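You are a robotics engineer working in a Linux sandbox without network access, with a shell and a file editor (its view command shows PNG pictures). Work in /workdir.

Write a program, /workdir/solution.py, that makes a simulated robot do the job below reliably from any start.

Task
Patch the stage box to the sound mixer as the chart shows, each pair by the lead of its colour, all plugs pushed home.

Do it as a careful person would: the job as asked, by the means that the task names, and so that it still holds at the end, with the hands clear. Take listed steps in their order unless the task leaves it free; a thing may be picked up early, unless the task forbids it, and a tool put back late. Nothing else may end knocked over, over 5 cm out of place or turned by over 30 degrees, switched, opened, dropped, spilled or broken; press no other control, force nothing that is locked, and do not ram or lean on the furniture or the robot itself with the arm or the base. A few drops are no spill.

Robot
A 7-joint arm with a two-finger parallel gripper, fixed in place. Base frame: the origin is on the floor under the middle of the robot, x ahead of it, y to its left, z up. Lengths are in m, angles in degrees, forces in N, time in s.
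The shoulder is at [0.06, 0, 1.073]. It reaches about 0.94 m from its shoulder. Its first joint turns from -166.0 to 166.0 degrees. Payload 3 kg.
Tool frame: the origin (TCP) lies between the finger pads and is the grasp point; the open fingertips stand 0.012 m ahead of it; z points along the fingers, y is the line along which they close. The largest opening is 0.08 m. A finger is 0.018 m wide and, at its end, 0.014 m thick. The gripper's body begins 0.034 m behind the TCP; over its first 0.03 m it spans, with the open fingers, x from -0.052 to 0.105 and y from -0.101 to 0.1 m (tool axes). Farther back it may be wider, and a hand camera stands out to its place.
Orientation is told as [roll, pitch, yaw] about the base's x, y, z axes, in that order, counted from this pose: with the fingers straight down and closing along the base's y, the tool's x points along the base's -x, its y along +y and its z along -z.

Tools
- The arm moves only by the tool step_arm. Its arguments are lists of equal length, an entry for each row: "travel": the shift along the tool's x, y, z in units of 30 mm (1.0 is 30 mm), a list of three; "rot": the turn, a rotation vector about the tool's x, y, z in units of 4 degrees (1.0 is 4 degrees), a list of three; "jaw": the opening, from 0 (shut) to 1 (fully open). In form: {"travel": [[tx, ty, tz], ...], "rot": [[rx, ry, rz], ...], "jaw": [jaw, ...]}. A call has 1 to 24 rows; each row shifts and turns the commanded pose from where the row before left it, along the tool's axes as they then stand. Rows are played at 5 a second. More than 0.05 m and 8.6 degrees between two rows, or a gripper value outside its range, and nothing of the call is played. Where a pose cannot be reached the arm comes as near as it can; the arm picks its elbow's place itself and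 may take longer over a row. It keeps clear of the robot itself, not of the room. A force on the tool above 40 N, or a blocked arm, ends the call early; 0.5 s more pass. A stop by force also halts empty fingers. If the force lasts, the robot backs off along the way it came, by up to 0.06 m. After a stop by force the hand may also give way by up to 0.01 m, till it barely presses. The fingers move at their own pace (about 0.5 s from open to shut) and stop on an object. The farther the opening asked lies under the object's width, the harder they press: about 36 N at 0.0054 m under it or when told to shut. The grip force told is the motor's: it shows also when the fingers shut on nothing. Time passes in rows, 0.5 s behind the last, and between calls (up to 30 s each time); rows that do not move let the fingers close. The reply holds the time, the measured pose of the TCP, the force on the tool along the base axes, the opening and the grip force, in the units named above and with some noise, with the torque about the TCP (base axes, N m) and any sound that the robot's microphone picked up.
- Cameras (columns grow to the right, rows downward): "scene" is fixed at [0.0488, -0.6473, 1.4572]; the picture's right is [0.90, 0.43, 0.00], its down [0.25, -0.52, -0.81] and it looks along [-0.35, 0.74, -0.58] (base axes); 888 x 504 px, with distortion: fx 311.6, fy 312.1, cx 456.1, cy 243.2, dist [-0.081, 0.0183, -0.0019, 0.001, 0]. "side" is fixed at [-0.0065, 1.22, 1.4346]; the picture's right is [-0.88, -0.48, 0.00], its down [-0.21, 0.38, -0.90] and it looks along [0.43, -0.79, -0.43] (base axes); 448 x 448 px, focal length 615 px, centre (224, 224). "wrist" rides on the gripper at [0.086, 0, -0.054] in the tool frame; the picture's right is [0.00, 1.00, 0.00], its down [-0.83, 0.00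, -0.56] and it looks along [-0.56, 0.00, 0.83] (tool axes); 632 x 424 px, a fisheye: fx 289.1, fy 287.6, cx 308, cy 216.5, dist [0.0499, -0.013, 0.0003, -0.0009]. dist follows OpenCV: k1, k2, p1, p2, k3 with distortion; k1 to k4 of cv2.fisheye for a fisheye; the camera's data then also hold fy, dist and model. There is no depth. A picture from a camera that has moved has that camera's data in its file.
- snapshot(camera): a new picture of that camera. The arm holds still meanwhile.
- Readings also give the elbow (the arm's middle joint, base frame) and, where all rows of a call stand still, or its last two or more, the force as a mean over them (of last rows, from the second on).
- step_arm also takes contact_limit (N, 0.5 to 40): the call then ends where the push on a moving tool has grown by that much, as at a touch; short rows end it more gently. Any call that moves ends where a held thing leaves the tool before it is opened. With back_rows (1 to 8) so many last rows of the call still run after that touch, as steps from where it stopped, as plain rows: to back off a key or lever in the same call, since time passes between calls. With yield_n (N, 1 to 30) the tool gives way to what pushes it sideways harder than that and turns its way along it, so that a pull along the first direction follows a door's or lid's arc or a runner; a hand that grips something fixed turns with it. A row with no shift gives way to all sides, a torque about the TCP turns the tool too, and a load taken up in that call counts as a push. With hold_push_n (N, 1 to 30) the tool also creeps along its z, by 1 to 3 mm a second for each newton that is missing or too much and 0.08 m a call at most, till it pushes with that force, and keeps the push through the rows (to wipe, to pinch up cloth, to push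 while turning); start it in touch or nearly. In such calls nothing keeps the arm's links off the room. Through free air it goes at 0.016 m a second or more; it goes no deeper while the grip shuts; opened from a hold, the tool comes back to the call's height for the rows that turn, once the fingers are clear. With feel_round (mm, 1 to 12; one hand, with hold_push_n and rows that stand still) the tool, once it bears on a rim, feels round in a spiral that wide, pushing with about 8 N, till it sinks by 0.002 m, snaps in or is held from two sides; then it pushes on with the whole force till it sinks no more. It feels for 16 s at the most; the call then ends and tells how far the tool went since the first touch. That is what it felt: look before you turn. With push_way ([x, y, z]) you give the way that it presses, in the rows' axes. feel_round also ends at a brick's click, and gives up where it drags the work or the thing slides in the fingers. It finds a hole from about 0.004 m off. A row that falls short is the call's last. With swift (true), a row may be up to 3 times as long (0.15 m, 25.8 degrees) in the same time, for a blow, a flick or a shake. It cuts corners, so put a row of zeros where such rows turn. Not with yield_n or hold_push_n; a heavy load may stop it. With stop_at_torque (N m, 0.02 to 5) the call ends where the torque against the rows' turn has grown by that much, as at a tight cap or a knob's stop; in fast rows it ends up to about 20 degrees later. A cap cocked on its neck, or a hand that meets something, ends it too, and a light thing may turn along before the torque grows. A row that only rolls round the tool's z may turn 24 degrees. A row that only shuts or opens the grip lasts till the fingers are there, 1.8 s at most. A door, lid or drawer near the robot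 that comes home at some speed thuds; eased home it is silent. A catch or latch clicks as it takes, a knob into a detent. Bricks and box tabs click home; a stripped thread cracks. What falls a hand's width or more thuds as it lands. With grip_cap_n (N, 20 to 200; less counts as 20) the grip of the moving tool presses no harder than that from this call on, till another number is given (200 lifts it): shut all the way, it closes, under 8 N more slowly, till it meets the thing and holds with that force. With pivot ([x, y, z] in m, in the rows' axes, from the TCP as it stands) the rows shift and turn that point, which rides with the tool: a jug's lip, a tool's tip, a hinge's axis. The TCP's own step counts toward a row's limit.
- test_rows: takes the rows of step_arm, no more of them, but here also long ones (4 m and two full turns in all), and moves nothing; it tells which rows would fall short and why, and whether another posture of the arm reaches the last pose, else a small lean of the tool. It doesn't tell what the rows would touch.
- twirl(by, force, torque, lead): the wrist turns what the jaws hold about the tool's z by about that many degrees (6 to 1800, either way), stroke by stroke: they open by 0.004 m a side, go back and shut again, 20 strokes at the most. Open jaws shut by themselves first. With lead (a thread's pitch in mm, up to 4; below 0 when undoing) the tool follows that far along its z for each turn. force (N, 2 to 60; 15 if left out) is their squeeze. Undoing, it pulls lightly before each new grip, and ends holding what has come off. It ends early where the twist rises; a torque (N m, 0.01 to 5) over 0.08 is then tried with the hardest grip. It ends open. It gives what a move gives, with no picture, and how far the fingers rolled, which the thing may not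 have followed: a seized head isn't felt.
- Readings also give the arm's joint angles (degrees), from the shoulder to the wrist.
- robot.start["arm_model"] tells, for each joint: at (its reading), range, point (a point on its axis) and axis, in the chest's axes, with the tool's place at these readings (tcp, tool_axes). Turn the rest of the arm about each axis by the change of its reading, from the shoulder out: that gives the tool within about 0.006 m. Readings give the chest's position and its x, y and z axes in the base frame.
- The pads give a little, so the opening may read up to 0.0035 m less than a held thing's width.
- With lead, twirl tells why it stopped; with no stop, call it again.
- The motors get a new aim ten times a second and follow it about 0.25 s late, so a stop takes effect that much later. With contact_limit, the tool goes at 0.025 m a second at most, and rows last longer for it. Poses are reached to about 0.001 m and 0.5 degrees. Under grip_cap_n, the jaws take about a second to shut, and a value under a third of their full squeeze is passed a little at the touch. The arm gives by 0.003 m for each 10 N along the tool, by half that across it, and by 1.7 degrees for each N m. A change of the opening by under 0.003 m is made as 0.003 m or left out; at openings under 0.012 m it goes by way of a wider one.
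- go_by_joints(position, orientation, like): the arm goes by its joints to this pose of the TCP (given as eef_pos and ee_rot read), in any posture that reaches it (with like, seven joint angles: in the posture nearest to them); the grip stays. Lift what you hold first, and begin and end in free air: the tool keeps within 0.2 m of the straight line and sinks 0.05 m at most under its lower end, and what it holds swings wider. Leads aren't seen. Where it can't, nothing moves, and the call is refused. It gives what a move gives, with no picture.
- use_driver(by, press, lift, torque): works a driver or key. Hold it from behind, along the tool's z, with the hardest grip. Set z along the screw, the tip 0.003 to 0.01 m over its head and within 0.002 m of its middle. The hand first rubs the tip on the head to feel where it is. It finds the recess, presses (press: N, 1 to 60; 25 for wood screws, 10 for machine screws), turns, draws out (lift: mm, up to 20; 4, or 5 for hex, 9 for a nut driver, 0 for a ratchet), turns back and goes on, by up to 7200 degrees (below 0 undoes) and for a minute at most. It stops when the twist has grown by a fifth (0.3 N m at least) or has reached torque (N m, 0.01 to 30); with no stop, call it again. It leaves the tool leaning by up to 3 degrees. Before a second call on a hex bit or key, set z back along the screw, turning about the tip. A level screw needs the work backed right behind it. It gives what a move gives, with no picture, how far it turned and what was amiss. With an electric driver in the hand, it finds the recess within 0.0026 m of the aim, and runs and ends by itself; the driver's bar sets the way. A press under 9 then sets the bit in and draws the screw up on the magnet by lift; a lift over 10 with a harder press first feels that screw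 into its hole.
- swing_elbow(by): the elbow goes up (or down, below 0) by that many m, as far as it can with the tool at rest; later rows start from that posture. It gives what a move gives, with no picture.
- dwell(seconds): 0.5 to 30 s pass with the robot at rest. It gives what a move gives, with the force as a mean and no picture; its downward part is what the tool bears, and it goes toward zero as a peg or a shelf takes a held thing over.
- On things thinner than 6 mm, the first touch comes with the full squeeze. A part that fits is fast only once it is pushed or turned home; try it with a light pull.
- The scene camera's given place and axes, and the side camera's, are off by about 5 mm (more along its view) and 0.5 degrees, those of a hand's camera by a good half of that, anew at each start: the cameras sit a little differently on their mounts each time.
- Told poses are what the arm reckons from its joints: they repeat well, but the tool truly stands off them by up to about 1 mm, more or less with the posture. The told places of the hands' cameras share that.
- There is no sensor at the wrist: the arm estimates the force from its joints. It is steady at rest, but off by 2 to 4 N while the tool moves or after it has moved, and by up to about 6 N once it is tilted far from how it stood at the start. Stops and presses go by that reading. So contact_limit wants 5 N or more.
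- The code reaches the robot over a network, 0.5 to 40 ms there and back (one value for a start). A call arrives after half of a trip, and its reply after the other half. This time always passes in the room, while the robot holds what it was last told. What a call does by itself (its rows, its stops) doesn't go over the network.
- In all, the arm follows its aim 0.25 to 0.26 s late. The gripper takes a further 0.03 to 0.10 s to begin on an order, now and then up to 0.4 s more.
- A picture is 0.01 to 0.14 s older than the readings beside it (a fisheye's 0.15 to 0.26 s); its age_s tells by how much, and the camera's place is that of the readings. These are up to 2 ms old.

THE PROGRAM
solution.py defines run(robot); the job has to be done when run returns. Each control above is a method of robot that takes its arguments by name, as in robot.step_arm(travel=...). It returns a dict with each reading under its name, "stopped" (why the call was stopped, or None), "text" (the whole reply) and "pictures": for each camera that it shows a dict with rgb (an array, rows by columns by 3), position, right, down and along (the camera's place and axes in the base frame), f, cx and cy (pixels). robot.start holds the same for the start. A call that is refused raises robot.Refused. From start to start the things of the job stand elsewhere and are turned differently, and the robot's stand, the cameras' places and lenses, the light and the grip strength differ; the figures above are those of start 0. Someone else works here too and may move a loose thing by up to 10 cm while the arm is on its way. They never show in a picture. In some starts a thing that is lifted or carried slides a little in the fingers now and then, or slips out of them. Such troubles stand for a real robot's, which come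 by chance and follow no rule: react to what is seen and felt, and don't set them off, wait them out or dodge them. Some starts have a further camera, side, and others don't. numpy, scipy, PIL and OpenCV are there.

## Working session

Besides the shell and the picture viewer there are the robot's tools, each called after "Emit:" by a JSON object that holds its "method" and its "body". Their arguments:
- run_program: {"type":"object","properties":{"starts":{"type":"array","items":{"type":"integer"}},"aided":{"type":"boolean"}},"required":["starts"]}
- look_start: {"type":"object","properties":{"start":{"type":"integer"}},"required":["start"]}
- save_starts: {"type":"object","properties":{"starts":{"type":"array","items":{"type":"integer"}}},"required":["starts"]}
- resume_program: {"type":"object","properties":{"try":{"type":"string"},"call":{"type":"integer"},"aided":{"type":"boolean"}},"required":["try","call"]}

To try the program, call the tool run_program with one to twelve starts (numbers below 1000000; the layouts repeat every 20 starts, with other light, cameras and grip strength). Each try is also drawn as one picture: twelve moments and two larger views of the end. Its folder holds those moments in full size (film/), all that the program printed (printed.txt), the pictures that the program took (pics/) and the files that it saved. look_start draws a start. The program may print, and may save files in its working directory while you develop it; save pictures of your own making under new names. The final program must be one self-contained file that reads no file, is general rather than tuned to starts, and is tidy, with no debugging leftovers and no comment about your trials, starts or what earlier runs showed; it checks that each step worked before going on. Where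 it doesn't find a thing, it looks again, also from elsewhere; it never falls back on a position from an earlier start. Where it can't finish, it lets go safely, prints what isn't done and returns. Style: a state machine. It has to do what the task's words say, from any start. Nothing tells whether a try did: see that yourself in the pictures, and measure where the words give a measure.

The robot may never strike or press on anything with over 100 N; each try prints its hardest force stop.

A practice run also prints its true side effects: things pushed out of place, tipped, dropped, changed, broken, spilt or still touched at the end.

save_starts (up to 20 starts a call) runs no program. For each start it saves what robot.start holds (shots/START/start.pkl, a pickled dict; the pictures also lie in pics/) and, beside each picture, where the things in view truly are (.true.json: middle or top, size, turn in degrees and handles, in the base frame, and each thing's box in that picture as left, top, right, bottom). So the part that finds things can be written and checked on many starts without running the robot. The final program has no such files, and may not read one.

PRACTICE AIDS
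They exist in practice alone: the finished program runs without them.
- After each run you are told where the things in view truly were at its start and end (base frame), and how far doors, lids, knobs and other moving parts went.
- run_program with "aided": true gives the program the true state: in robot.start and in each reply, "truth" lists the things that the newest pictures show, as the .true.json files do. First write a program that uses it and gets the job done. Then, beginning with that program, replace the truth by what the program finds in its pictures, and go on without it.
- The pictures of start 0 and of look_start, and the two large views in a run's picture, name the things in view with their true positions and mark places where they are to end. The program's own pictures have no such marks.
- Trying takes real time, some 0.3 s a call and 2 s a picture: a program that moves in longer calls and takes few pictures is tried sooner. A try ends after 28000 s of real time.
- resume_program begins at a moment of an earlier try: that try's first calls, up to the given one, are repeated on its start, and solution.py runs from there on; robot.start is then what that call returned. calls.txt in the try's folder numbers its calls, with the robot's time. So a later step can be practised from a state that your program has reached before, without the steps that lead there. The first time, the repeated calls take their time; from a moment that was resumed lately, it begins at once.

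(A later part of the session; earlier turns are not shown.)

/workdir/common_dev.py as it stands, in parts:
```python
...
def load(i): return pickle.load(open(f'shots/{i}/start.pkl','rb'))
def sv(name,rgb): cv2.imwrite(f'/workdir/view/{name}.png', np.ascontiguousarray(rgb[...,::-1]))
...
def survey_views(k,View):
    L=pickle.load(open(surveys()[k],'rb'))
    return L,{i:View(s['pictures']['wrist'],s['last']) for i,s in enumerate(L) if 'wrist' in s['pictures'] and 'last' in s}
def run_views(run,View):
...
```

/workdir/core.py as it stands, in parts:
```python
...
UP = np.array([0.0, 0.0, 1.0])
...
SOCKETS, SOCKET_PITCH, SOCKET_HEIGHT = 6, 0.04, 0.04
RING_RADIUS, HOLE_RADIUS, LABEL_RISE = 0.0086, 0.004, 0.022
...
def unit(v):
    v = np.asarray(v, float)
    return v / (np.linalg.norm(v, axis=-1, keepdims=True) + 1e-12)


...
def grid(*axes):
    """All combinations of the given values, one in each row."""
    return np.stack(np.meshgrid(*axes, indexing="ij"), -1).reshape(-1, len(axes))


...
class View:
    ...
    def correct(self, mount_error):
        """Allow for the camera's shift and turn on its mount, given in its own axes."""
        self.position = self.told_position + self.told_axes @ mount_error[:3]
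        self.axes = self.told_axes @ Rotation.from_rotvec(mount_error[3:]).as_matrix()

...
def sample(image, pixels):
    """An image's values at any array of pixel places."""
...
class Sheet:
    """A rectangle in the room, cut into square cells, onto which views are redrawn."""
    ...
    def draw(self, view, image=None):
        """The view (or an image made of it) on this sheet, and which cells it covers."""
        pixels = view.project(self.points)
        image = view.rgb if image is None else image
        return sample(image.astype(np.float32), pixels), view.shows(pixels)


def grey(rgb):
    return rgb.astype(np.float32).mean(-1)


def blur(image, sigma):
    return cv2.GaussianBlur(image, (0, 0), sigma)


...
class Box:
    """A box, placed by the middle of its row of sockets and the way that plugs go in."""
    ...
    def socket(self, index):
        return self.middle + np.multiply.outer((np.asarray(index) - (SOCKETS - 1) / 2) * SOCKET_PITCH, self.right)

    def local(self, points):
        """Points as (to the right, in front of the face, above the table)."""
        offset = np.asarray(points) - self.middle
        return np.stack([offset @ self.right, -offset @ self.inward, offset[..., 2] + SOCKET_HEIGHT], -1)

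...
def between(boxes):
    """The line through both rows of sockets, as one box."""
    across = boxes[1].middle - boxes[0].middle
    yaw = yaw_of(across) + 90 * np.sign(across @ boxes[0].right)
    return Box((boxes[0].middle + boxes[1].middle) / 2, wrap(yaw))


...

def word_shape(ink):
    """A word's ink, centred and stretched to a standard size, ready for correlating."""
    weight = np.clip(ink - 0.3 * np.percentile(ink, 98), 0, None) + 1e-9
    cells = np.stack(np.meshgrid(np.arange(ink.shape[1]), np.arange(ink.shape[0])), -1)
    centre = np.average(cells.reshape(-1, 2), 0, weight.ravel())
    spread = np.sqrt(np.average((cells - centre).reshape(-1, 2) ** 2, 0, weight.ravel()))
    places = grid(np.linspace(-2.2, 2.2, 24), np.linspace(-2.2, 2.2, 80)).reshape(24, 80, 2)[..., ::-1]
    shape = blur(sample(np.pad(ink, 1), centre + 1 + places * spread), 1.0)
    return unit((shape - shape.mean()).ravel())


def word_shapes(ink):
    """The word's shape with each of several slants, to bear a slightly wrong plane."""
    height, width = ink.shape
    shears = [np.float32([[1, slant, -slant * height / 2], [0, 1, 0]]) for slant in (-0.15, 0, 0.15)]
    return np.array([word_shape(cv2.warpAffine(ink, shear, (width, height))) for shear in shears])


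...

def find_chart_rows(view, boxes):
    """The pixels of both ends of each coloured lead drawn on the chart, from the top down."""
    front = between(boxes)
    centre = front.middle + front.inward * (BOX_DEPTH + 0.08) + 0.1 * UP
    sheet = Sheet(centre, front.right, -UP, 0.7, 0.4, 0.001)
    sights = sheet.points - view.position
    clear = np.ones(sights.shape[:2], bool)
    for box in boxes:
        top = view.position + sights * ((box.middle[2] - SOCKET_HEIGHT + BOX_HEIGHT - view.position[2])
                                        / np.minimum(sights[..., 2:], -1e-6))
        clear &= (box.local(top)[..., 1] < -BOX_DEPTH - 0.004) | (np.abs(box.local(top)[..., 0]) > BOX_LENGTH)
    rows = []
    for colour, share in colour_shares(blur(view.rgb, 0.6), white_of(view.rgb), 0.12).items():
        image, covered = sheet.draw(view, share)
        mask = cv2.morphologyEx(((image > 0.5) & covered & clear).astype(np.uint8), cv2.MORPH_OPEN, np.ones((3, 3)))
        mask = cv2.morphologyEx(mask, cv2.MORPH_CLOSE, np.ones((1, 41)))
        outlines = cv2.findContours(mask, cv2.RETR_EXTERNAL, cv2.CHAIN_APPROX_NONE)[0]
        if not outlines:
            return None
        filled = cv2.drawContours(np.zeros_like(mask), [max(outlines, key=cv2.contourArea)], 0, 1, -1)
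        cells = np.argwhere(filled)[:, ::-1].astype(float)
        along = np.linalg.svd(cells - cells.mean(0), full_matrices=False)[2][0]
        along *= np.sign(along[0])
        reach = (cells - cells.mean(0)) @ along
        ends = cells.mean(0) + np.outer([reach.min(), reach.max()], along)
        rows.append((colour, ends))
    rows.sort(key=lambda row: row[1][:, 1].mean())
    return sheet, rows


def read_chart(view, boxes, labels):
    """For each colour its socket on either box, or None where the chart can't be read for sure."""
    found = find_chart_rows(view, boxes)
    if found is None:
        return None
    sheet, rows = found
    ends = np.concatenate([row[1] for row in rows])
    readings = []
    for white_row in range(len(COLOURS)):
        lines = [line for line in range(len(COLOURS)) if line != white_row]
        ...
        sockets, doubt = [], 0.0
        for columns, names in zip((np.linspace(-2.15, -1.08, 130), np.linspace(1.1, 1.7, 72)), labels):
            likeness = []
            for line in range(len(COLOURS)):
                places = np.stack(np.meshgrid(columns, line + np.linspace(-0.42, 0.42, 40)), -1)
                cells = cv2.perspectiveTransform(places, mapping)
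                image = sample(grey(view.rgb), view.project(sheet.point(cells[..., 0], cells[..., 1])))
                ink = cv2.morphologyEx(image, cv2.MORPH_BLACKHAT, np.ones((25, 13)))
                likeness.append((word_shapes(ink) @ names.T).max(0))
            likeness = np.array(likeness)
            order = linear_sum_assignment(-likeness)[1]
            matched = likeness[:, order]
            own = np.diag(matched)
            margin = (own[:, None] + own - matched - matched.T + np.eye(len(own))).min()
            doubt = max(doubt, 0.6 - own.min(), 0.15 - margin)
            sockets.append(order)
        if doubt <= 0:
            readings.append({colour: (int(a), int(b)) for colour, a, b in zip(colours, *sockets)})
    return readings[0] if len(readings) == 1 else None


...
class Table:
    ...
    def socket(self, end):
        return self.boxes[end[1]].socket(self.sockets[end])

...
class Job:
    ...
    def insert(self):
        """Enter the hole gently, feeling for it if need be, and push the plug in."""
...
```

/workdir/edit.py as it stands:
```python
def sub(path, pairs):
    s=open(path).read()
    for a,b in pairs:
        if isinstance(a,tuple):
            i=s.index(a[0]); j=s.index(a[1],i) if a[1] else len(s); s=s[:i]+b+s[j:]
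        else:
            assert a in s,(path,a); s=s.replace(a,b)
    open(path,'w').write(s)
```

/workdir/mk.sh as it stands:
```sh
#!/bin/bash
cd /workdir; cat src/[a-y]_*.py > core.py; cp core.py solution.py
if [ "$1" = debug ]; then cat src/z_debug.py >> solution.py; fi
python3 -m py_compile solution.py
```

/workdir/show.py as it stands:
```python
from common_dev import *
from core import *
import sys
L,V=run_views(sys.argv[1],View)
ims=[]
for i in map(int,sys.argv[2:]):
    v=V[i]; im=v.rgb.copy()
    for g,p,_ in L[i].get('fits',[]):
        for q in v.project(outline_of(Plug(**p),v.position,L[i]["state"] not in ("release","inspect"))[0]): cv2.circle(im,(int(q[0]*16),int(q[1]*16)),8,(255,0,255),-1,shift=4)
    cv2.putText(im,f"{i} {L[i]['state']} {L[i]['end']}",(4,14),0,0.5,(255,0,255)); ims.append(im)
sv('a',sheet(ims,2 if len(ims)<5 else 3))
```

View /workdir/view/a.png

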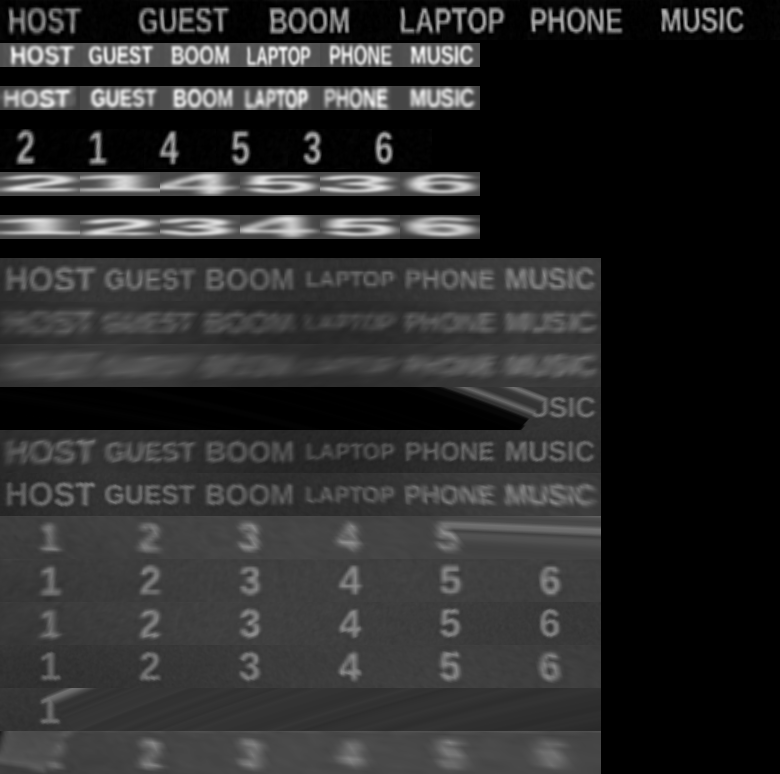

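```bash
cd /workdir && cat > /tmp/e.py <<'E'
import sys; sys.path.insert(0,'/workdir')
from edit import sub
sub('src/c_chart.py',[(("def word_shape(ink):","def find_chart_rows"),'''def word_shape(ink, margin=0, stretch=1.0, slant=0.0):
    """A word's ink, centred and brought to a standard size, with a margin to slide it in."""
    weight = (np.clip(ink - 0.3 * np.percentile(ink, 98), 0, None) + 1e-9).ravel()
    cells = grid(np.arange(ink.shape[0]), np.arange(ink.shape[1]))[:, ::-1]
    centre = np.average(cells, 0, weight)
    spread = np.sqrt(np.average((cells - centre) ** 2, 0, weight))
    x, y = np.meshgrid(np.arange(-40 - 4 * margin, 41 + 4 * margin), np.arange(-12 - margin, 13 + margin))
    x, y = x * stretch * spread[0] / 18, y * spread[1] / 5.5
    return blur(sample(np.pad(ink, 1), centre + 1 + np.stack([x + slant * y, y], -1)), 1.0)


def match_word(ink, labels):
    """How well a word matches each of a box's labels."""
    shapes = [word_shape(ink, 2, stretch, slant) for stretch, slant in grid(np.linspace(0.9, 1.1, 7), [-0.15, 0, 0.15])]
    return [np.mean([max(cv2.matchTemplate(shape, look, cv2.TM_CCOEFF_NORMED).max() for shape in shapes)
                     for look in label] or 0.0) for label in labels]


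def read_labels(views, box):
    """For each socket the shape of its label, in the two views that show it best."""
    labels = []
    for index in range(SOCKETS):
        centre = box.socket(index) + LABEL_RISE * UP
        sheet = Sheet(centre, box.right, -UP, 0.97 * SOCKET_PITCH, 0.017, 0.0004)
        shapes = []
        for view in sorted(views, key=lambda view: -unit(centre - view.position) @ box.inward
                           / np.linalg.norm(centre - view.position)):
            image, covered = sheet.draw(view, grey(view.rgb))
            if covered.all() and not sheet.draw(view, view.hand)[0].any():
                shapes.append(word_shape(np.clip(image - np.percentile(image, 30), 0, None)))
        labels.append(shapes[:2])
    return labels


'''),("likeness.append((word_shapes(ink) @ names.T).max(0))","likeness.append(match_word(ink, names))"),
("            doubt = max(doubt, 0.6 - own.min(), 0.15 - margin)\n","            doubt = max(doubt, 0.6 - own.min(), 0.1 - margin); DBG.append((round(own.min(),2),round(margin,2)))\n"),
("def read_chart(","DBG=[]\ndef read_chart(")])
E
python /tmp/e.py; ./mk.sh debug; cat > t13.py <<'E'
from common_dev import *
from core import *
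import core,sys,time
GOOD={'red':(0,1),'yellow':(1,0),'green':(2,3),'blue':(3,4),'white':(4,2),'orange':(5,5)}
for run in sys.argv[1:]:
    L,V=run_views(run,View)
    t=[l for l in L[1:] if 'table' in l][0]['table']; boxes=[Box(*b) for b in t['boxes']]
    idx=[i for i in range(1,len(L)) if L[i]['state']=='study_chart'][:6]
    mount=L[idx[0]]['mount']
    sv_=[V[i] for i in range(1,idx[0]) if L[i]['state']=='survey_boxes'][-8:]
    for v in sv_: v.correct(mount)
    labels=[read_labels([v for k,v in enumerate(sv_) if k not in (4,7)],b) for b in boxes]
    o=[]
    for i in idx:
        core.DBG.clear(); t0=time.time(); r=read_chart(V[i],boxes,labels); o.append((r==GOOD if r else None,[(float(a),float(b)) for a,b in core.DBG]))
    print(run,round(time.time()-t0,1),' '.join(f"{a}{np.round(b,2).tolist()}" for a,b in o))
E
python t13.py 010_start0 010_start2 010_start4 010_start3
python - <<'E'
import pickle,numpy as np
L=pickle.load(open('/workdir/runs/010_start0/log.pkl','rb'))
for i,l in enumerate(L,1):
    if l['state'] in('move_aside','pick_up','release'):
        r=l['reading']; print(i,l['state'],l['end'],r['eef_pos'],r['ee_rot'],r['joint angles'])
E
python -c "
import pickle;s=pickle.load(open('/workdir/shots/0/start.pkl','rb'));print(s['arm_model'])"
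```

```text
010_start0 1.1 True[[0.94, 0.45], [0.97, 0.19]] True[[0.93, 0.45], [0.94, 0.19]] True[[0.93, 0.44], [0.97, 0.19]] True[[0.89, 0.44], [0.93, 0.21]] True[[0.95, 0.45], [0.95, 0.19]] True[[0.91, 0.49], [0.96, 0.2]]
010_start2 1.1 True[[0.92, 0.46], [0.96, 0.16]] True[[0.91, 0.46], [0.96, 0.13]] True[[0.92, 0.46], [0.97, 0.16]] True[[0.91, 0.42], [0.97, 0.18]] True[[0.93, 0.45], [0.96, 0.15]] True[[0.92, 0.46], [0.97, 0.14]]
010_start4 1.1 True[[0.67, 0.27], [0.97, 0.18]] True[[0.69, 0.31], [0.97, 0.18]] True[[0.67, 0.31], [0.97, 0.15]] True[[0.65, 0.3], [0.96, 0.18]] True[[0.69, 0.31], [0.95, 0.19]] True[[0.75, 0.37], [0.97, 0.17]]
010_start3 1.1 True[[0.95, 0.44], [0.97, 0.21]]
34 pick_up ('yellow', 1) [0.4114, -0.1692, 0.799] [0.0, -3.8, -90.4] [86.6, -25.8, -123.4, 151.6, -67.2, 26.4, 114.6]
35 pick_up ('yellow', 1) [0.4125, -0.169, 0.8396] [-0.3, -3.9, -91.9] [95.5, -6.5, -125.1, 157.4, -27.6, 19.4, 88.2]
37 release ('yellow', 1) [0.617, 0.1204, 0.845] [0.0, -4.3, 1.0] [135.9, -40.8, -123.8, 122.1, -55.0, 41.8, 47.4]
40 pick_up ('blue', 0) [0.4815, 0.3634, 0.7985] [0.1, -4.0, 87.1] [155.4, -59.4, -115.9, 120.9, -72.0, 50.3, -4.0]
41 pick_up ('blue', 0) [0.481, 0.3636, 0.8398] [0.1, -4.1, 89.2] [152.0, -57.0, -110.4, 122.3, -68.0, 53.4, -7.8]
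43 release ('blue', 0) [0.6265, 0.3105, 0.8453] [-0.2, -4.5, 5.4] [155.8, -57.4, -117.9, 104.0, -64.9, 56.9, 60.2]
46 move_aside ('orange', 0) [0.4582, 0.4638, 0.8721] [0.1, 0.7, -0.6] [163.6, -86.4, -91.4, 107.5, -86.4, 87.5, 91.6]
49 move_aside ('orange', 0) [0.456, 0.4645, 0.8717] [-0.1, 0.3, 0.2] [163.8, -89.5, -89.5, 107.7, -89.1, 90.4, 91.3]
52 pick_up ('red', 1) [0.5285, -0.0336, 0.7998] [-0.1, -3.9, -94.0] [144.8, -22.3, -152.8, 140.2, -36.7, 23.7, 118.5]
53 pick_up ('red', 1) [0.5305, -0.0331, 0.8404] [-0.1, -3.9, -92.1] [136.4, -16.6, -142.9, 141.4, -30.4, 28.3, 111.7]
55 release ('red', 1) [0.6204, 0.0811, 0.8443] [0.1, -4.6, 1.2] [134.0, -37.9, -126.7, 123.4, -51.5, 38.6, 41.4]
58 move_aside ('white', 0) [0.5984, 0.3721, 0.8077] [0.1, -18.1, -2.0] [161.0, -64.5, -116.8, 106.4, -90.9, 57.0, 88.9]
61 pick_up ('white', 0) [0.4867, 0.3728, 0.7986] [-0.2, -4.2, 101.1] [148.4, -85.0, -101.6, 117.7, -90.0, 73.3, -15.6]
62 pick_up ('white', 0) [0.4877, 0.3727, 0.8404] [0.0, -3.7, 99.7] [147.9, -80.7, -98.2, 118.5, -84.7, 74.8, -14.6]
64 release ('white', 0) [0.6304, 0.2706, 0.8446] [0.0, -3.9, 5.3] [143.0, -76.7, -101.4, 105.9, -83.5, 73.8, 61.9]
67 move_aside ('green', 1) [0.6084, -0.0085, 0.8069] [0.1, -24.3, 2.8] [96.7, -82.2, -106.0, 131.9, -115.3, 57.0, 54.3]
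70 pick_up ('white', 1) [0.5639, -0.1683, 0.7996] [-0.1, -3.9, -91.9] [101.5, -48.1, -121.3, 125.3, -67.9, 47.4, 118.6]
71 pick_up ('white', 1) [0.5638, -0.1689, 0.8399] [0.1, -3.9, -94.4] [107.3, -33.3, -127.0, 128.3, -50.0, 40.1, 111.2]
73 release ('white', 1) [0.619, 0.0406, 0.845] [0.1, -4.3, 0.7] [119.9, -48.4, -115.3, 123.0, -64.1, 47.8, 44.2]
76 move_aside ('green', 0) [0.5752, 0.4251, 0.9117] [0.2, 4.7, -5.6] [163.7, -82.2, -91.0, 90.5, -77.6, 89.6, 79.7]
79 move_aside ('green', 0) [0.6049, 0.4252, 0.8847] [0.3, -6.9, -8.9] [163.6, -89.3, -88.6, 92.4, -96.1, 90.5, 84.8]
82 move_aside ('orange', 1) [0.585, -0.0395, 0.8065] [0.2, -17.8, 27.7] [91.0, -81.7, -105.6, 131.9, -99.4, 55.7, 16.8]
85 pick_up ('green', 1) [0.4892, -0.048, 0.7981] [-0.2, -4.1, -92.1] [136.2, -19.6, -148.2, 146.5, -42.8, 21.3, 119.1]
86 pick_up ('green', 1) [0.4894, -0.0489, 0.8404] [-0.3, -4.1, -92.6] [133.1, -10.8, -142.4, 149.1, -26.7, 24.4, 107.4]
88 release ('green', 1) [0.6164, 0.0016, 0.8437] [0.2, -3.8, 0.9] [129.3, -33.4, -131.0, 125.8, -44.5, 35.2, 29.3]
89 release ('green', 1) [0.617, 0.0004, 0.8455] [0.1, -3.6, 0.9] [129.5, -33.2, -131.1, 125.6, -43.9, 35.5, 28.9]
90 release ('green', 1) [0.617, 0.0012, 0.8452] [0.2, -4.0, 0.9] [129.5, -33.1, -131.2, 125.9, -44.1, 34.9, 29.0]
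93 pick_up ('yellow', 0) [0.4257, 0.4703, 0.7988] [0.1, -4.1, 65.9] [163.6, -85.0, -101.7, 112.8, -92.0, 73.8, 30.5]
94 pick_up ('yellow', 0) [0.4244, 0.4684, 0.8405] [-0.2, -3.8, 68.8] [162.4, -83.0, -97.4, 114.2, -88.6, 77.2, 27.5]
96 release ('yellow', 0) [0.6198, 0.3904, 0.8451] [-0.3, -4.0, 5.3] [160.1, -82.6, -98.9, 93.1, -86.9, 79.5, 67.4]
99 pick_up ('blue', 1) [0.458, -0.171, 0.7992] [0.2, -4.0, -85.9] [68.8, -80.1, -101.5, 142.7, -96.9, 76.8, 117.7]
100 pick_up ('blue', 1) [0.4563, -0.1692, 0.8404] [-0.3, -3.8, -85.8] [66.8, -81.7, -94.8, 144.0, -92.2, 82.4, 116.7]
102 release ('blue', 1) [0.6199, -0.0388, 0.8455] [0.0, -4.8, 1.2] [101.6, -79.6, -97.7, 121.6, -88.3, 74.4, 41.6]
105 move_aside ('green', 0) [0.5821, 0.4347, 0.8993] [0.3, -9.2, -10.9] [163.6, -84.7, -90.3, 96.3, -94.0, 89.0, 90.8]
108 move_aside ('green', 0) [0.5995, 0.4298, 0.8796] [-0.1, -20.9, -14.6] [163.8, -89.5, -89.9, 99.1, -110.2, 92.8, 97.0]
111 move_aside ('green', 0) [0.6008, 0.4254, 0.8815] [0.1, -20.3, -17.6] [163.7, -90.1, -89.1, 98.8, -110.0, 94.3, 99.2]
114 pick_up ('red', 0) [0.5448, 0.4482, 0.8822] [0.1, -1.6, 84.7] [163.6, -87.0, -90.6, 97.0, -86.9, 87.5, -4.1]
117 pick_up ('red', 0) [0.5453, 0.4493, 0.8844] [-0.2, -1.8, 84.0] [163.7, -89.1, -88.8, 97.0, -89.0, 89.3, -3.3]
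120 move_aside ('orange', 1) [0.4314, -0.0524, 0.808] [-0.2, 0.0, -44.8] [74.1, -80.3, -100.5, 152.0, -94.7, 76.7, 90.5]
123 pick_up ('orange', 1) [0.4957, -0.127, 0.7986] [-0.3, -4.1, -106.2] [132.9, -20.7, -153.4, 142.9, -36.8, 22.4, 118.9]
126 pick_up ('orange', 1) [0.4968, -0.1274, 0.8] [0.3, -3.9, -106.8] [134.6, -20.1, -155.1, 143.3, -35.4, 21.4, 118.4]
129 pick_up ('orange', 0) [0.4723, 0.4248, 0.799] [-0.2, -3.9, 99.9] [163.4, -65.0, -114.3, 113.3, -72.9, 55.4, -13.6]
130 pick_up ('orange', 0) [0.4721, 0.4229, 0.8404] [0.0, -2.2, 100.9] [160.0, -66.6, -106.7, 113.7, -73.1, 64.3, -14.4]
132 release ('orange', 0) [0.6363, 0.2306, 0.8457] [-0.1, -4.6, 5.2] [143.0, -59.0, -113.4, 109.8, -69.2, 57.8, 56.6]
135 move_aside ('red', 0) [0.5421, 0.4393, 0.8846] [0.0, 2.4, 6.0] [163.6, -85.9, -90.8, 96.2, -83.7, 89.4, 73.7]
138 move_aside ('red', 0) [0.5448, 0.439, 0.8835] [-0.3, 2.2, 6.6] [163.9, -87.9, -89.3, 95.7, -85.9, 91.4, 73.0]
141 move_aside ('orange', 1) [0.4969, -0.1156, 0.8076] [-0.1, 0.1, -10.0] [78.7, -81.5, -100.3, 138.5, -92.0, 76.9, 46.6]
144 move_aside ('orange', 1) [0.4957, -0.1203, 0.8081] [-0.2, 0.0, -10.0] [79.0, -76.5, -101.5, 138.5, -89.6, 72.5, 46.2]
147 move_aside ('green', 0) [0.5852, 0.432, 0.8838] [0.2, -13.5, -15.7] [163.6, -87.4, -90.2, 97.8, -100.8, 90.9, 97.1]
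150 move_aside ('orange', 1) [0.4943, -0.1266, 0.8081] [0.1, 0.0, -8.2] [77.2, -81.7, -100.2, 138.4, -92.0, 77.0, 43.3]
153 move_aside ('orange', 1) [0.4914, -0.1318, 0.8076] [0.1, 0.1, -6.9] [77.0, -78.3, -101.1, 138.6, -90.3, 74.0, 41.4]
156 move_aside ('red', 0) [0.5465, 0.4268, 0.9171] [0.2, 10.0, 1.0] [163.7, -80.3, -91.6, 91.7, -70.8, 90.7, 74.0]
159 move_aside ('red', 0) [0.5426, 0.4404, 0.8832] [-0.1, 2.2, 3.2] [163.8, -87.3, -89.9, 96.1, -85.2, 90.4, 76.7]
162 move_aside ('green', 0) [0.5946, 0.4242, 0.8766] [-0.2, -21.6, -19.5] [163.8, -91.1, -88.9, 100.0, -112.0, 96.3, 101.9]
165 move_aside ('green', 0) [0.5954, 0.4243, 0.8779] [0.0, -21.7, -19.8] [163.8, -89.6, -89.7, 99.9, -110.7, 95.2, 102.5]
168 move_aside ('red', 0) [0.5456, 0.4399, 0.8849] [0.1, 2.4, 3.1] [163.8, -85.0, -91.5, 95.5, -82.7, 88.5, 76.0]
171 move_aside ('red', 0) [0.5463, 0.4392, 0.8863] [0.1, 2.5, 3.0] [163.8, -86.0, -90.5, 95.5, -83.6, 89.6, 76.1]
174 move_aside ('orange', 1) [0.4902, -0.1338, 0.8079] [-0.3, -0.4, -6.1] [76.0, -80.6, -100.5, 139.0, -92.1, 76.0, 40.6]
177 pick_up ('orange', 1) [0.4593, -0.1293, 0.7994] [0.2, -3.9, -100.0] [117.3, -19.7, -142.3, 148.4, -48.3, 21.0, 119.3]
{'at': [44.97, -28.69, -2.6, 142.09, -1.36, 66.53, 43.24], 'range': [[-164.0, 164.0], [-99.0, 99.0], [-164.0, 164.0], [6.0, 174.0], [-164.0, 164.0], [-33.0, 179.0], [-209.0, 119.0]], 'point': [[0.06, 0.0, 0.0], [0.06, 0.0, 0.0], [-0.0473, -0.1072, 0.2772], [0.0065, -0.0588, 0.3168], [0.2884, 0.2036, 0.2398], [0.2884, 0.2036, 0.2398], [0.3526, 0.2639, 0.1329]], 'axis': [[0.0, 0.0, 1.0], [-0.7067, 0.7075, 0.0], [-0.3397, -0.3393, 0.8772], [-0.6778, 0.7349, 0.0218], [0.6686, 0.6285, -0.3974], [-0.6849, 0.7286, -0.0001], [0.0007, 0.0006, -1.0]], 'slides': [False, False, False, False, False, False, False], 'tcp':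 [0.3527, 0.264, 0.0329], 'tool_axes': [[-1.0, 0.0002, -0.0007], [0.0002, 1.0, 0.0006], [0.0007, 0.0006, -1.0]]}
```

```bash
cd /workdir && python - <<'E'
import pickle,numpy as np
for run,rng in (('010_start0',range(1,36)),('010_start3',range(1,100,3))):
  L=pickle.load(open(f'/workdir/runs/{run}/log.pkl','rb'))
  for i,l in enumerate(L,1):
    if i in rng:
        r=l['reading']; print(i,l['state'][:6],np.round(r['eef_pos'],2).tolist(),[int(x) for x in r['ee_rot'][1:]],[int(x) for x in r['joint angles']],round(r['elbow'][2],2))
E
```

```text
1 look_r [0.43, 0.34, 1.08] [-4, 42] [50, -11, -8, 130, -1, 55, 1] 1.4
2 look_r [0.58, 0.27, 1.08] [-5, 27] [41, 4, -14, 113, 1, 57, -1] 1.38
3 survey [0.57, 0.33, 0.93] [-30, 5] [62, 18, -31, 129, -31, 9, 59] 1.35
4 survey [0.56, 0.01, 0.9] [-30, 6] [8, 9, -19, 149, -57, -12, 43] 1.37
5 survey [0.58, -0.01, 0.87] [-19, 33] [-60, 22, 52, 143, -20, 9, -26] 1.35
6 survey [0.58, 0.05, 0.87] [-20, -30] [4, 12, -1, 140, -45, 14, 76] 1.36
7 survey [0.54, 0.02, 0.94] [15, 1] [-10, 6, 12, 128, -1, 60, 2] 1.38
8 survey [0.59, 0.3, 0.87] [-19, 37] [6, 24, 20, 128, -19, 10, 4] 1.33
9 survey [0.58, 0.36, 0.87] [-19, -26] [46, 27, -10, 114, -25, 31, 84] 1.31
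10 survey [0.55, 0.32, 0.94] [15, 5] [24, 22, 8, 106, 4, 65, 24] 1.34
11 study_ [0.64, 0.18, 0.98] [-47, 0] [19, 10, -7, 125, -108, 9, 118] 1.37
12 study_ [0.66, 0.12, 1.01] [-44, -1] [15, 8, -11, 127, -82, 2, 87] 1.37
13 study_ [0.66, 0.24, 1.01] [-44, 0] [22, 12, -4, 122, -73, 12, 87] 1.36
14 study_ [0.6, 0.18, 0.96] [-51, -1] [89, 32, -69, 147, -3, -25, 40] 1.33
15 study_ [0.64, 0.03, 0.99] [-47, -1] [57, 15, -60, 144, -26, -23, 33] 1.37
16 study_ [0.64, 0.33, 0.99] [-48, -1] [91, 36, -63, 125, -2, -2, 47] 1.31
17 look_r [0.56, -0.03, 1.08] [-5, -3] [129, 16, -135, 130, 14, 56, -10] 1.39
18 look_r [0.57, 0.28, 1.08] [-4, 29] [144, -10, -112, 113, -11, 58, 7] 1.38
19 survey [0.57, 0.33, 0.93] [-30, 5] [162, -24, -128, 125, -76, 29, 86] 1.34
20 survey [0.55, 0.01, 0.9] [-30, 5] [116, -16, -128, 141, -98, 2, 76] 1.36
21 survey [0.58, -0.01, 0.87] [-19, 33] [102, -38, -114, 138, -62, 21, 4] 1.3
22 survey [0.58, 0.05, 0.87] [-19, -31] [133, -20, -130, 136, -68, 27, 91] 1.35
23 survey [0.54, 0.02, 0.94] [15, 1] [107, -28, -101, 127, -28, 66, 22] 1.34
24 survey [0.59, 0.3, 0.87] [-20, 37] [149, -41, -123, 122, -69, 26, 37] 1.28
25 survey [0.58, 0.36, 0.87] [-20, -26] [164, -48, -118, 110, -76, 60, 110] 1.25
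26 survey [0.54, 0.32, 0.94] [14, 5] [150, -57, -101, 103, -47, 80, 57] 1.23
27 study_ [0.64, 0.18, 0.98] [-47, 0] [121, -37, -101, 129, -113, 39, 99] 1.31
28 study_ [0.66, 0.12, 1.01] [-44, -1] [111, -36, -97, 128, -101, 33, 84] 1.32
29 study_ [0.66, 0.24, 1.01] [-43, -1] [131, -38, -102, 121, -99, 44, 90] 1.31
30 study_ [0.6, 0.18, 0.96] [-52, 0] [116, -37, -97, 137, -124, 44, 111] 1.32
31 study_ [0.64, 0.03, 0.99] [-47, -1] [96, -41, -96, 133, -117, 28, 87] 1.31
32 scan [0.54, -0.02, 0.94] [14, -1] [99, -43, -95, 125, -42, 74, 30] 1.3
33 scan [0.55, 0.38, 0.94] [15, -1] [162, -51, -111, 97, -37, 75, 61] 1.25
34 pick_u [0.41, -0.17, 0.8] [-3, -90] [86, -25, -123, 151, -67, 26, 114] 1.34
35 pick_u [0.41, -0.17, 0.84] [-3, -91] [95, -6, -125, 157, -27, 19, 88] 1.38
1 look_r [0.29, 0.45, 1.08] [-4, 63] [66, -11, -3, 130, -1, 55, 0] 1.4
4 survey [0.64, 0.39, 0.9] [-30, 54] [14, 33, 20, 112, 10, 8, -35] 1.29
7 survey [0.57, 0.37, 0.94] [15, 42] [40, 31, -4, 92, 0, 71, -6] 1.3
10 survey [0.4, 0.59, 0.94] [14, 54] [64, 40, -7, 76, 6, 78, 2] 1.26
13 scan [0.34, 0.64, 0.94] [14, 39] [64, 43, 0, 70, 6, 78, 23] 1.25
16 aim [0.52, 0.45, 0.79] [-4, 43] [47, 39, -3, 107, 4, 29, -2] 1.26
19 scan [0.35, 0.64, 0.94] [14, 38] [62, 44, 3, 69, 4, 79, 24] 1.24
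22 aim [0.49, 0.55, 0.79] [-4, 54] [51, 46, 0, 93, 0, 35, -3] 1.23
25 scan [0.6, 0.33, 0.94] [15, 38] [37, 30, -6, 92, 1, 72, -8] 1.3
28 scan [0.35, 0.64, 0.94] [15, 38] [61, 45, 3, 68, 4, 80, 24] 1.24
31 aim [0.55, 0.42, 0.79] [-4, 42] [40, 39, 0, 107, 0, 28, -1] 1.26
34 scan [0.34, 0.64, 0.94] [15, 39] [57, 44, 9, 70, 0, 79, 26] 1.24
37 scan [0.6, 0.33, 0.94] [14, 39] [33, 30, -1, 92, -1, 71, -6] 1.3
40 aim [0.46, 0.57, 0.79] [-5, 54] [53, 46, 1, 94, -1, 34, 1] 1.23
43 scan [0.6, 0.33, 0.94] [15, 38] [37, 30, -6, 92, 1, 71, -8] 1.3
46 aim [0.58, 0.39, 0.79] [-5, 43] [38, 39, 0, 107, 1, 27, -7] 1.26
49 scan [0.35, 0.64, 0.94] [15, 38] [58, 44, 8, 69, 0, 79, 26] 1.24
52 aim [0.43, 0.59, 0.79] [-4, 54] [56, 46, 1, 94, -2, 35, 5] 1.23
55 scan [0.6, 0.33, 0.94] [14, 38] [37, 30, -6, 93, 1, 71, -8] 1.3
58 scan [0.6, 0.33, 0.94] [15, 38] [36, 30, -4, 92, 0, 72, -7] 1.3
61 aim [0.4, 0.62, 0.79] [-5, 54] [62, 46, 0, 93, 0, 34, 7] 1.23
64 scan [0.6, 0.33, 0.94] [15, 38] [39, 30, -9, 92, 2, 72, -8] 1.3
67 scan [0.35, 0.64, 0.94] [15, 38] [64, 44, 0, 68, 6, 80, 23] 1.24
70 scan [0.35, 0.64, 0.94] [15, 38] [63, 44, 0, 69, 6, 80, 23] 1.24
73 aim [0.6, 0.36, 0.79] [-4, 43] [35, 40, -1, 105, 3, 29, -11] 1.26
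76 scan [0.35, 0.64, 0.94] [14, 38] [59, 45, 7, 69, 1, 79, 26] 1.24
79 scan [0.26, 0.71, 0.94] [15, 38] [67, 52, 9, 55, 1, 84, 34] 1.2
82 pick_u [0.4, 0.35, 0.8] [-3, -42] [56, 21, -9, 139, 0, 20, 90] 1.34
85 scan [0.47, 0.49, 0.94] [15, 38] [48, 31, 0, 90, 2, 72, 9] 1.3
88 scan [0.34, 0.58, 0.94] [15, 108] [57, 31, 11, 91, -16, 69, -32] 1.3
91 scan [0.6, 0.33, 0.94] [15, 38] [35, 30, -4, 92, 0, 72, -7] 1.3
94 scan [0.6, 0.33, 0.94] [14, 39] [36, 30, -5, 92, 0, 71, -7] 1.3
97 pick_u [0.66, 0.24, 0.84] [-4, -36] [40, 36, -19, 106, 12, 38, 51] 1.28
```

```bash
cd /workdir && grep -E "^(pick_up|move_aside|press)|y0:" runs/010_start3/trace.txt | sed -E 's/.*(y0:[^ ]*).*/     \1/' | tr '\n' ' ' | cut -c1-2500; python - <<'E'
import pickle
L=pickle.load(open('/workdir/runs/010_start3/log.pkl','rb'))
print([ (i,l['state'][:4]) for i,l in enumerate(L,1) if l['state'] in('scan',)][:60])
E
```

```text
     y0:1.00(-235,245,97) pick_up ('yellow', 1) call45 t48 pick_up ('orange', 0) call79 t94 move_aside ('red', 1) call115 t140 pick_up ('red', 1) call132 t163 move_aside ('white', 0) call166 t218 pick_up ('white', 0) call183 t242 pick_up ('white', 1) call215 t285 pick_up ('blue', 0) call257 t335 move_aside ('green', 0) call293 t382 pick_up ('green', 0) call310 t409 move_aside ('green', 1) call345 t455 move_aside ('green', 1) call360 t475 pick_up ('green', 1) call377 t502      y0:0.44(61,243,-81) pick_up ('yellow', 0) call426 t568      y0:0.44(61,243,-80) pick_up ('yellow', 0) call451 t606 move_aside ('blue', 1) call461 t619 pick_up ('blue', 1) call478 t645 pick_up ('red', 0) call512 t689 pick_up ('orange', 1) call554 t739      y0:0.43(62,240,-80) move_aside ('yellow', 0) call604 t806      y0:0.43(62,242,-77) move_aside ('yellow', 0) call629 t840      y0:0.42(62,241,-81) move_aside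 ('yellow', 0) call654 t876      y0:0.45(62,242,-79) move_aside ('yellow', 0) call679 t910      y0:0.47(62,242,-78) move_aside ('yellow', 0) call704 t947      y0:0.45(63,243,-80) move_aside ('yellow', 0) call729 t983      y0:0.45(63,243,-80) 
[(12, 'scan'), (13, 'scan'), (18, 'scan'), (19, 'scan'), (24, 'scan'), (25, 'scan'), (27, 'scan'), (28, 'scan'), (33, 'scan'), (34, 'scan'), (36, 'scan'), (37, 'scan'), (42, 'scan'), (43, 'scan'), (48, 'scan'), (49, 'scan'), (54, 'scan'), (55, 'scan'), (57, 'scan'), (58, 'scan'), (63, 'scan'), (64, 'scan'), (66, 'scan'), (67, 'scan'), (69, 'scan'), (70, 'scan'), (75, 'scan'), (76, 'scan'), (77, 'scan'), (78, 'scan'), (79, 'scan'), (80, 'scan'), (81, 'scan'), (83, 'scan'), (84, 'scan'), (85, 'scan'), (86, 'scan'), (87, 'scan'), (88, 'scan'), (89, 'scan'), (91, 'scan'), (92, 'scan'), (94, 'scan'), (95, 'scan'), (100, 'scan'), (101, 'scan'), (106, 'scan'), (107, 'scan'), (112, 'scan'), (113, 'scan'), (114, 'scan'), (115, 'scan'), (116, 'scan'), (117, 'scan'), (118, 'scan'), (120, 'scan'), (121, 'scan'), (122, 'scan'), (123, 'scan'), (124, 'scan')]
```

View /workdir/runs/010_start3/film.png

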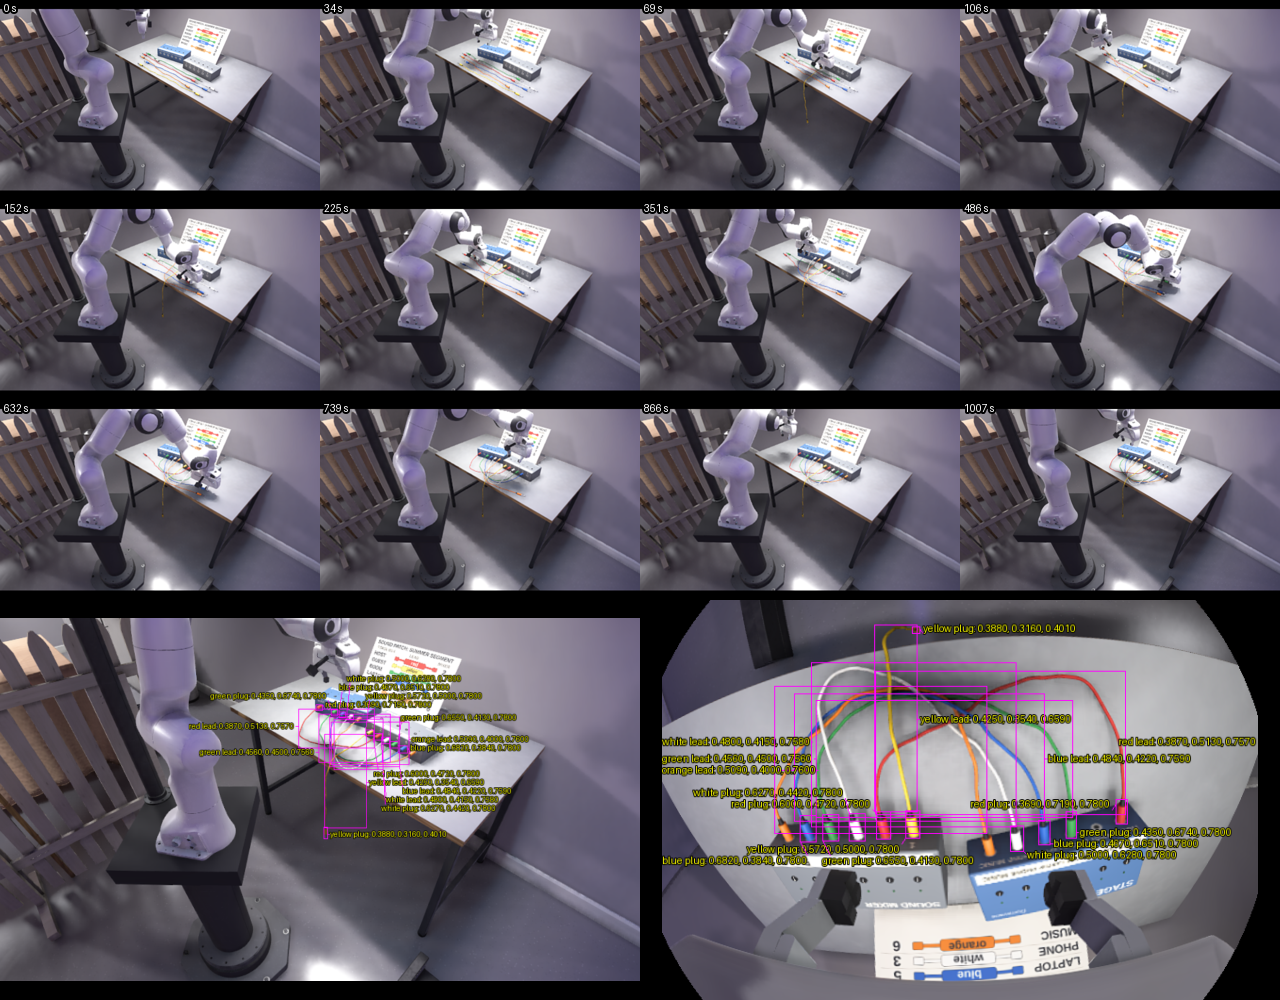

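```bash
cd /workdir && python show.py 010_start3 13 12 15 16 && python - <<'E'
import json,glob,numpy as np,pickle
from core import *
CAL=pickle.load(open('cal.pkl','rb'))
print(sorted(CAL))
d=json.load(open(glob.glob('shots/3/pics/*wrist.true.json')[0]))
print(str(d)[:700])
for k in sorted(CAL):
    T={}
    for f in glob.glob(f'shots/{k}/pics/*.true.json'):
        d=json.load(open(f)); d=d if isinstance(d,list) else d.get('things',d)
        for t in d:
            if 'plug' in t['name']:
                p=t.get('middle') or t.get('position'); T[(t['name'].split()[0],round(p[0],3))]=np.array(p)
    fr=between(CAL[k][0]); o={}
    for (c,_),p in T.items(): o.setdefault(c,[]).append(tuple(int(x*1000) for x in fr.local(p)[:2]))
    print(k,int(fr.yaw),[int(b.yaw-fr.yaw) for b in CAL[k][0]],' '.join(f"{c[0]}{sorted(o[c])}".replace(' ','') for c in ('green','white','red','blue','orange','yellow') if c in o))
E
```

```text
[0, 1, 2, 3, 4, 5, 6, 7, 8, 9, 10, 13, 14, 15, 17, 18, 19]
{'time_s': 0.0, 'things': [{'name': 'red lead', 'centre': [0.422, 0.549, 0.743], 'corners': [[0.599, 0.363, 0.747], [0.599, 0.363, 0.747], [0.246, 0.737, 0.747], [0.246, 0.737, 0.747]], 'top_z': 0.747, 'box': [275, 91, 521, 285]}, {'name': 'red plug', 'centre': [0.224, 0.761, 0.747], 'size': [0.014, 0.014, 0.07], 'yaw': -137.0, 'tilt': 90, 'foot_top_z': [0.739, 0.755], 'box': [509, 77, 552, 119]}, {'name': 'red plug', 'centre': [0.621, 0.339, 0.747], 'size': [0.014, 0.014, 0.07], 'yaw': 44.0, 'tilt': 90, 'foot_top_z': [0.739, 0.755], 'box': [251, 282, 277, 300]}, {'name': 'yellow lead', 'centre': [0.416, 0.385, 0.743], 'corners': [[0.604, 0.21, 0.747], [0.604, 0.21, 0.747], [0.228, 0.561, 0.Traceback (most recent call last):
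  File "<stdin>", line 13, in <module>
TypeError: 'NoneType' object is not subscriptable
```

View /workdir/view/a.png

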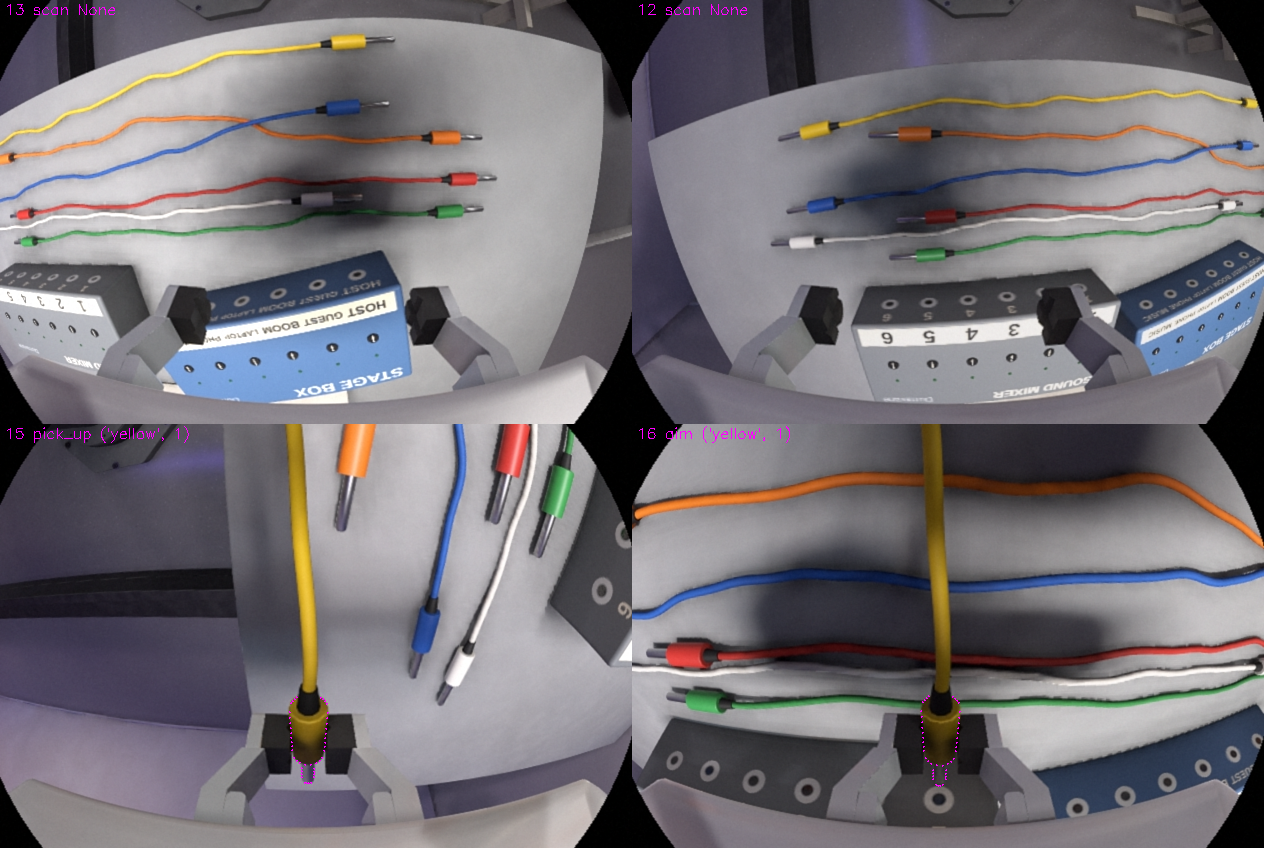

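```bash
cd /workdir && python - <<'E'
import json,glob,numpy as np,pickle
from core import *
CAL=pickle.load(open('cal.pkl','rb'))
for k in sorted(CAL):
    T={}
    for f in glob.glob(f'shots/{k}/pics/*.true.json'):
        for t in json.load(open(f))['things']:
            if 'lead' in t['name']:
                for p in (t['corners'][0],t['corners'][2]): T[(t['name'].split()[0],round(p[0],3))]=np.array(p)
    fr=between(CAL[k][0]); 
    ref=Box(fr.middle, 0 if abs(fr.yaw)<20 else 45); o={}
    for (c,_),p in T.items(): o.setdefault(c,[]).append(tuple(int(x*1000) for x in ref.local(p)[:2]))
    print(k,int(fr.yaw),[int(b.yaw-ref.yaw) for b in CAL[k][0]],'d%d'%(fr.middle@ref.inward*1000),' '.join(f"{c[0]}{sorted(o[c])}".replace(' ','').replace('),(',' ').replace('[(',':').replace(')]','') for c in ('green','white','red','blue','orange','yellow') if c in o))
E
```

```text
0 0 [5, 0] d646 g:-350,28 162,32 w:-171,44 340,86 r:-325,101 189,114 b:-165,166 346,189 o:-276,193 178,102 y:-189,217 324,233
1 47 [0, -7] d640 g:-335,41 177,58 w:-174,30 340,41 r:-332,109 181,124 b:-232,144 281,141 o:-313,200 196,189 y:-133,223 373,153
2 48 [1, 0] d728 g:-255,37 257,35 w:-138,74 375,52 r:-360,83 152,98 b:-157,150 356,169 o:-309,218 195,177 y:-195,190 310,214
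3 38 [9, -1] d776 g:-333,46 180,55 w:-193,72 320,82 r:-347,81 166,96 b:-224,157 286,124 o:-325,124 181,179 y:-235,218 278,201
4 42 [-4, -1] d717 g:-319,-3 187,33 w:-187,70 322,12 r:-314,116 199,103 b:-190,125 322,115 o:-361,179 151,156 y:-108,198 405,198
5 50 [0, -5] d734 g:-285,45 229,40 w:-119,102 394,91 r:-304,114 209,114 b:-224,145 289,146 o:-290,206 223,189 y:-191,220 321,222
6 48 [-3, -2] d686 g:-320,27 192,39 w:-194,77 319,61 r:-316,90 197,104 b:-188,197 317,227 o:-275,138 238,165 y:-111,225 397,215
7 42 [-4, -6] d745 g:-307,101 204,66 w:-184,131 320,117 r:-346,11 148,140 b:-123,136 377,66 o:-319,147 193,183 y:-210,236 303,220
8 46 [1, 6] d740 g:-318,38 191,66 w:-103,99 398,-2 r:-309,116 203,127 b:-127,146 374,40 o:-281,175 232,169 y:-190,226 321,190
9 44 [3, -4] d750 g:-315,61 197,50 w:-157,107 354,59 r:-323,127 190,132 b:-203,151 311,147 o:-327,191 185,201 y:-193,213 320,207
10 42 [5, 0] d780 g:-337,49 177,42 w:-198,93 315,99 r:-334,102 180,109 b:-172,137 341,161 o:-335,148 177,177 y:-203,209 310,197
13 43 [6, -9] d743 g:-312,68 189,147 w:-125,91 387,49 r:-340,143 172,121 b:-153,156 359,186 o:-260,202 252,192 y:-85,217 414,133
14 45 [3, 0] d643 g:-282,51 231,42 w:-171,106 342,79 r:-295,119 199,38 b:-158,139 355,125 o:-250,157 262,186 y:-262,223 251,225
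15 47 [2, -8] d732 g:-358,62 151,18 w:-127,76 382,119 r:-348,15 160,54 b:-225,148 286,158 o:-286,187 228,192 y:-143,209 370,223
17 46 [-7, -5] d791 g:-330,13 175,80 w:-178,83 332,29 r:-318,131 195,126 b:-172,164 341,173 o:-357,194 154,227 y:-237,213 276,217
18 45 [4, 3] d780 g:-252,44 261,43 w:-225,82 283,129 r:-306,93 193,185 b:-112,136 399,96 o:-322,142 190,170 y:-202,214 311,211
19 42 [7, -5] d734 g:-324,37 189,63 w:-197,35 316,32 r:-315,97 198,112 b:-201,153 312,151 o:-322,161 191,173 y:-250,213 264,216
```

```bash
cd /workdir && cat > t14.py <<'E'
from common_dev import *
from core import *
CAL=pickle.load(open('cal.pkl','rb'))
ims=[]
for k in (0,1,2,4,6,8,13,17):
    L,V=survey_views(k,View); boxes,e=CAL[k]; fr=between(boxes)
    for i in (6,8):
        v=V[i]; v.correct(e); c=fr.middle+np.sign(fr.local(v.position)[0])*0.35*fr.right-0.14*fr.inward; c[2]=0.74
        sh=Sheet(c,fr.right,-fr.inward,0.75,0.45,0.002); im,cov=sh.draw(v); ims.append((im*cov[...,None]).astype(np.uint8))
sv('a',sheet(ims,4))
E
python t14.py
```

```text
(no output)
```

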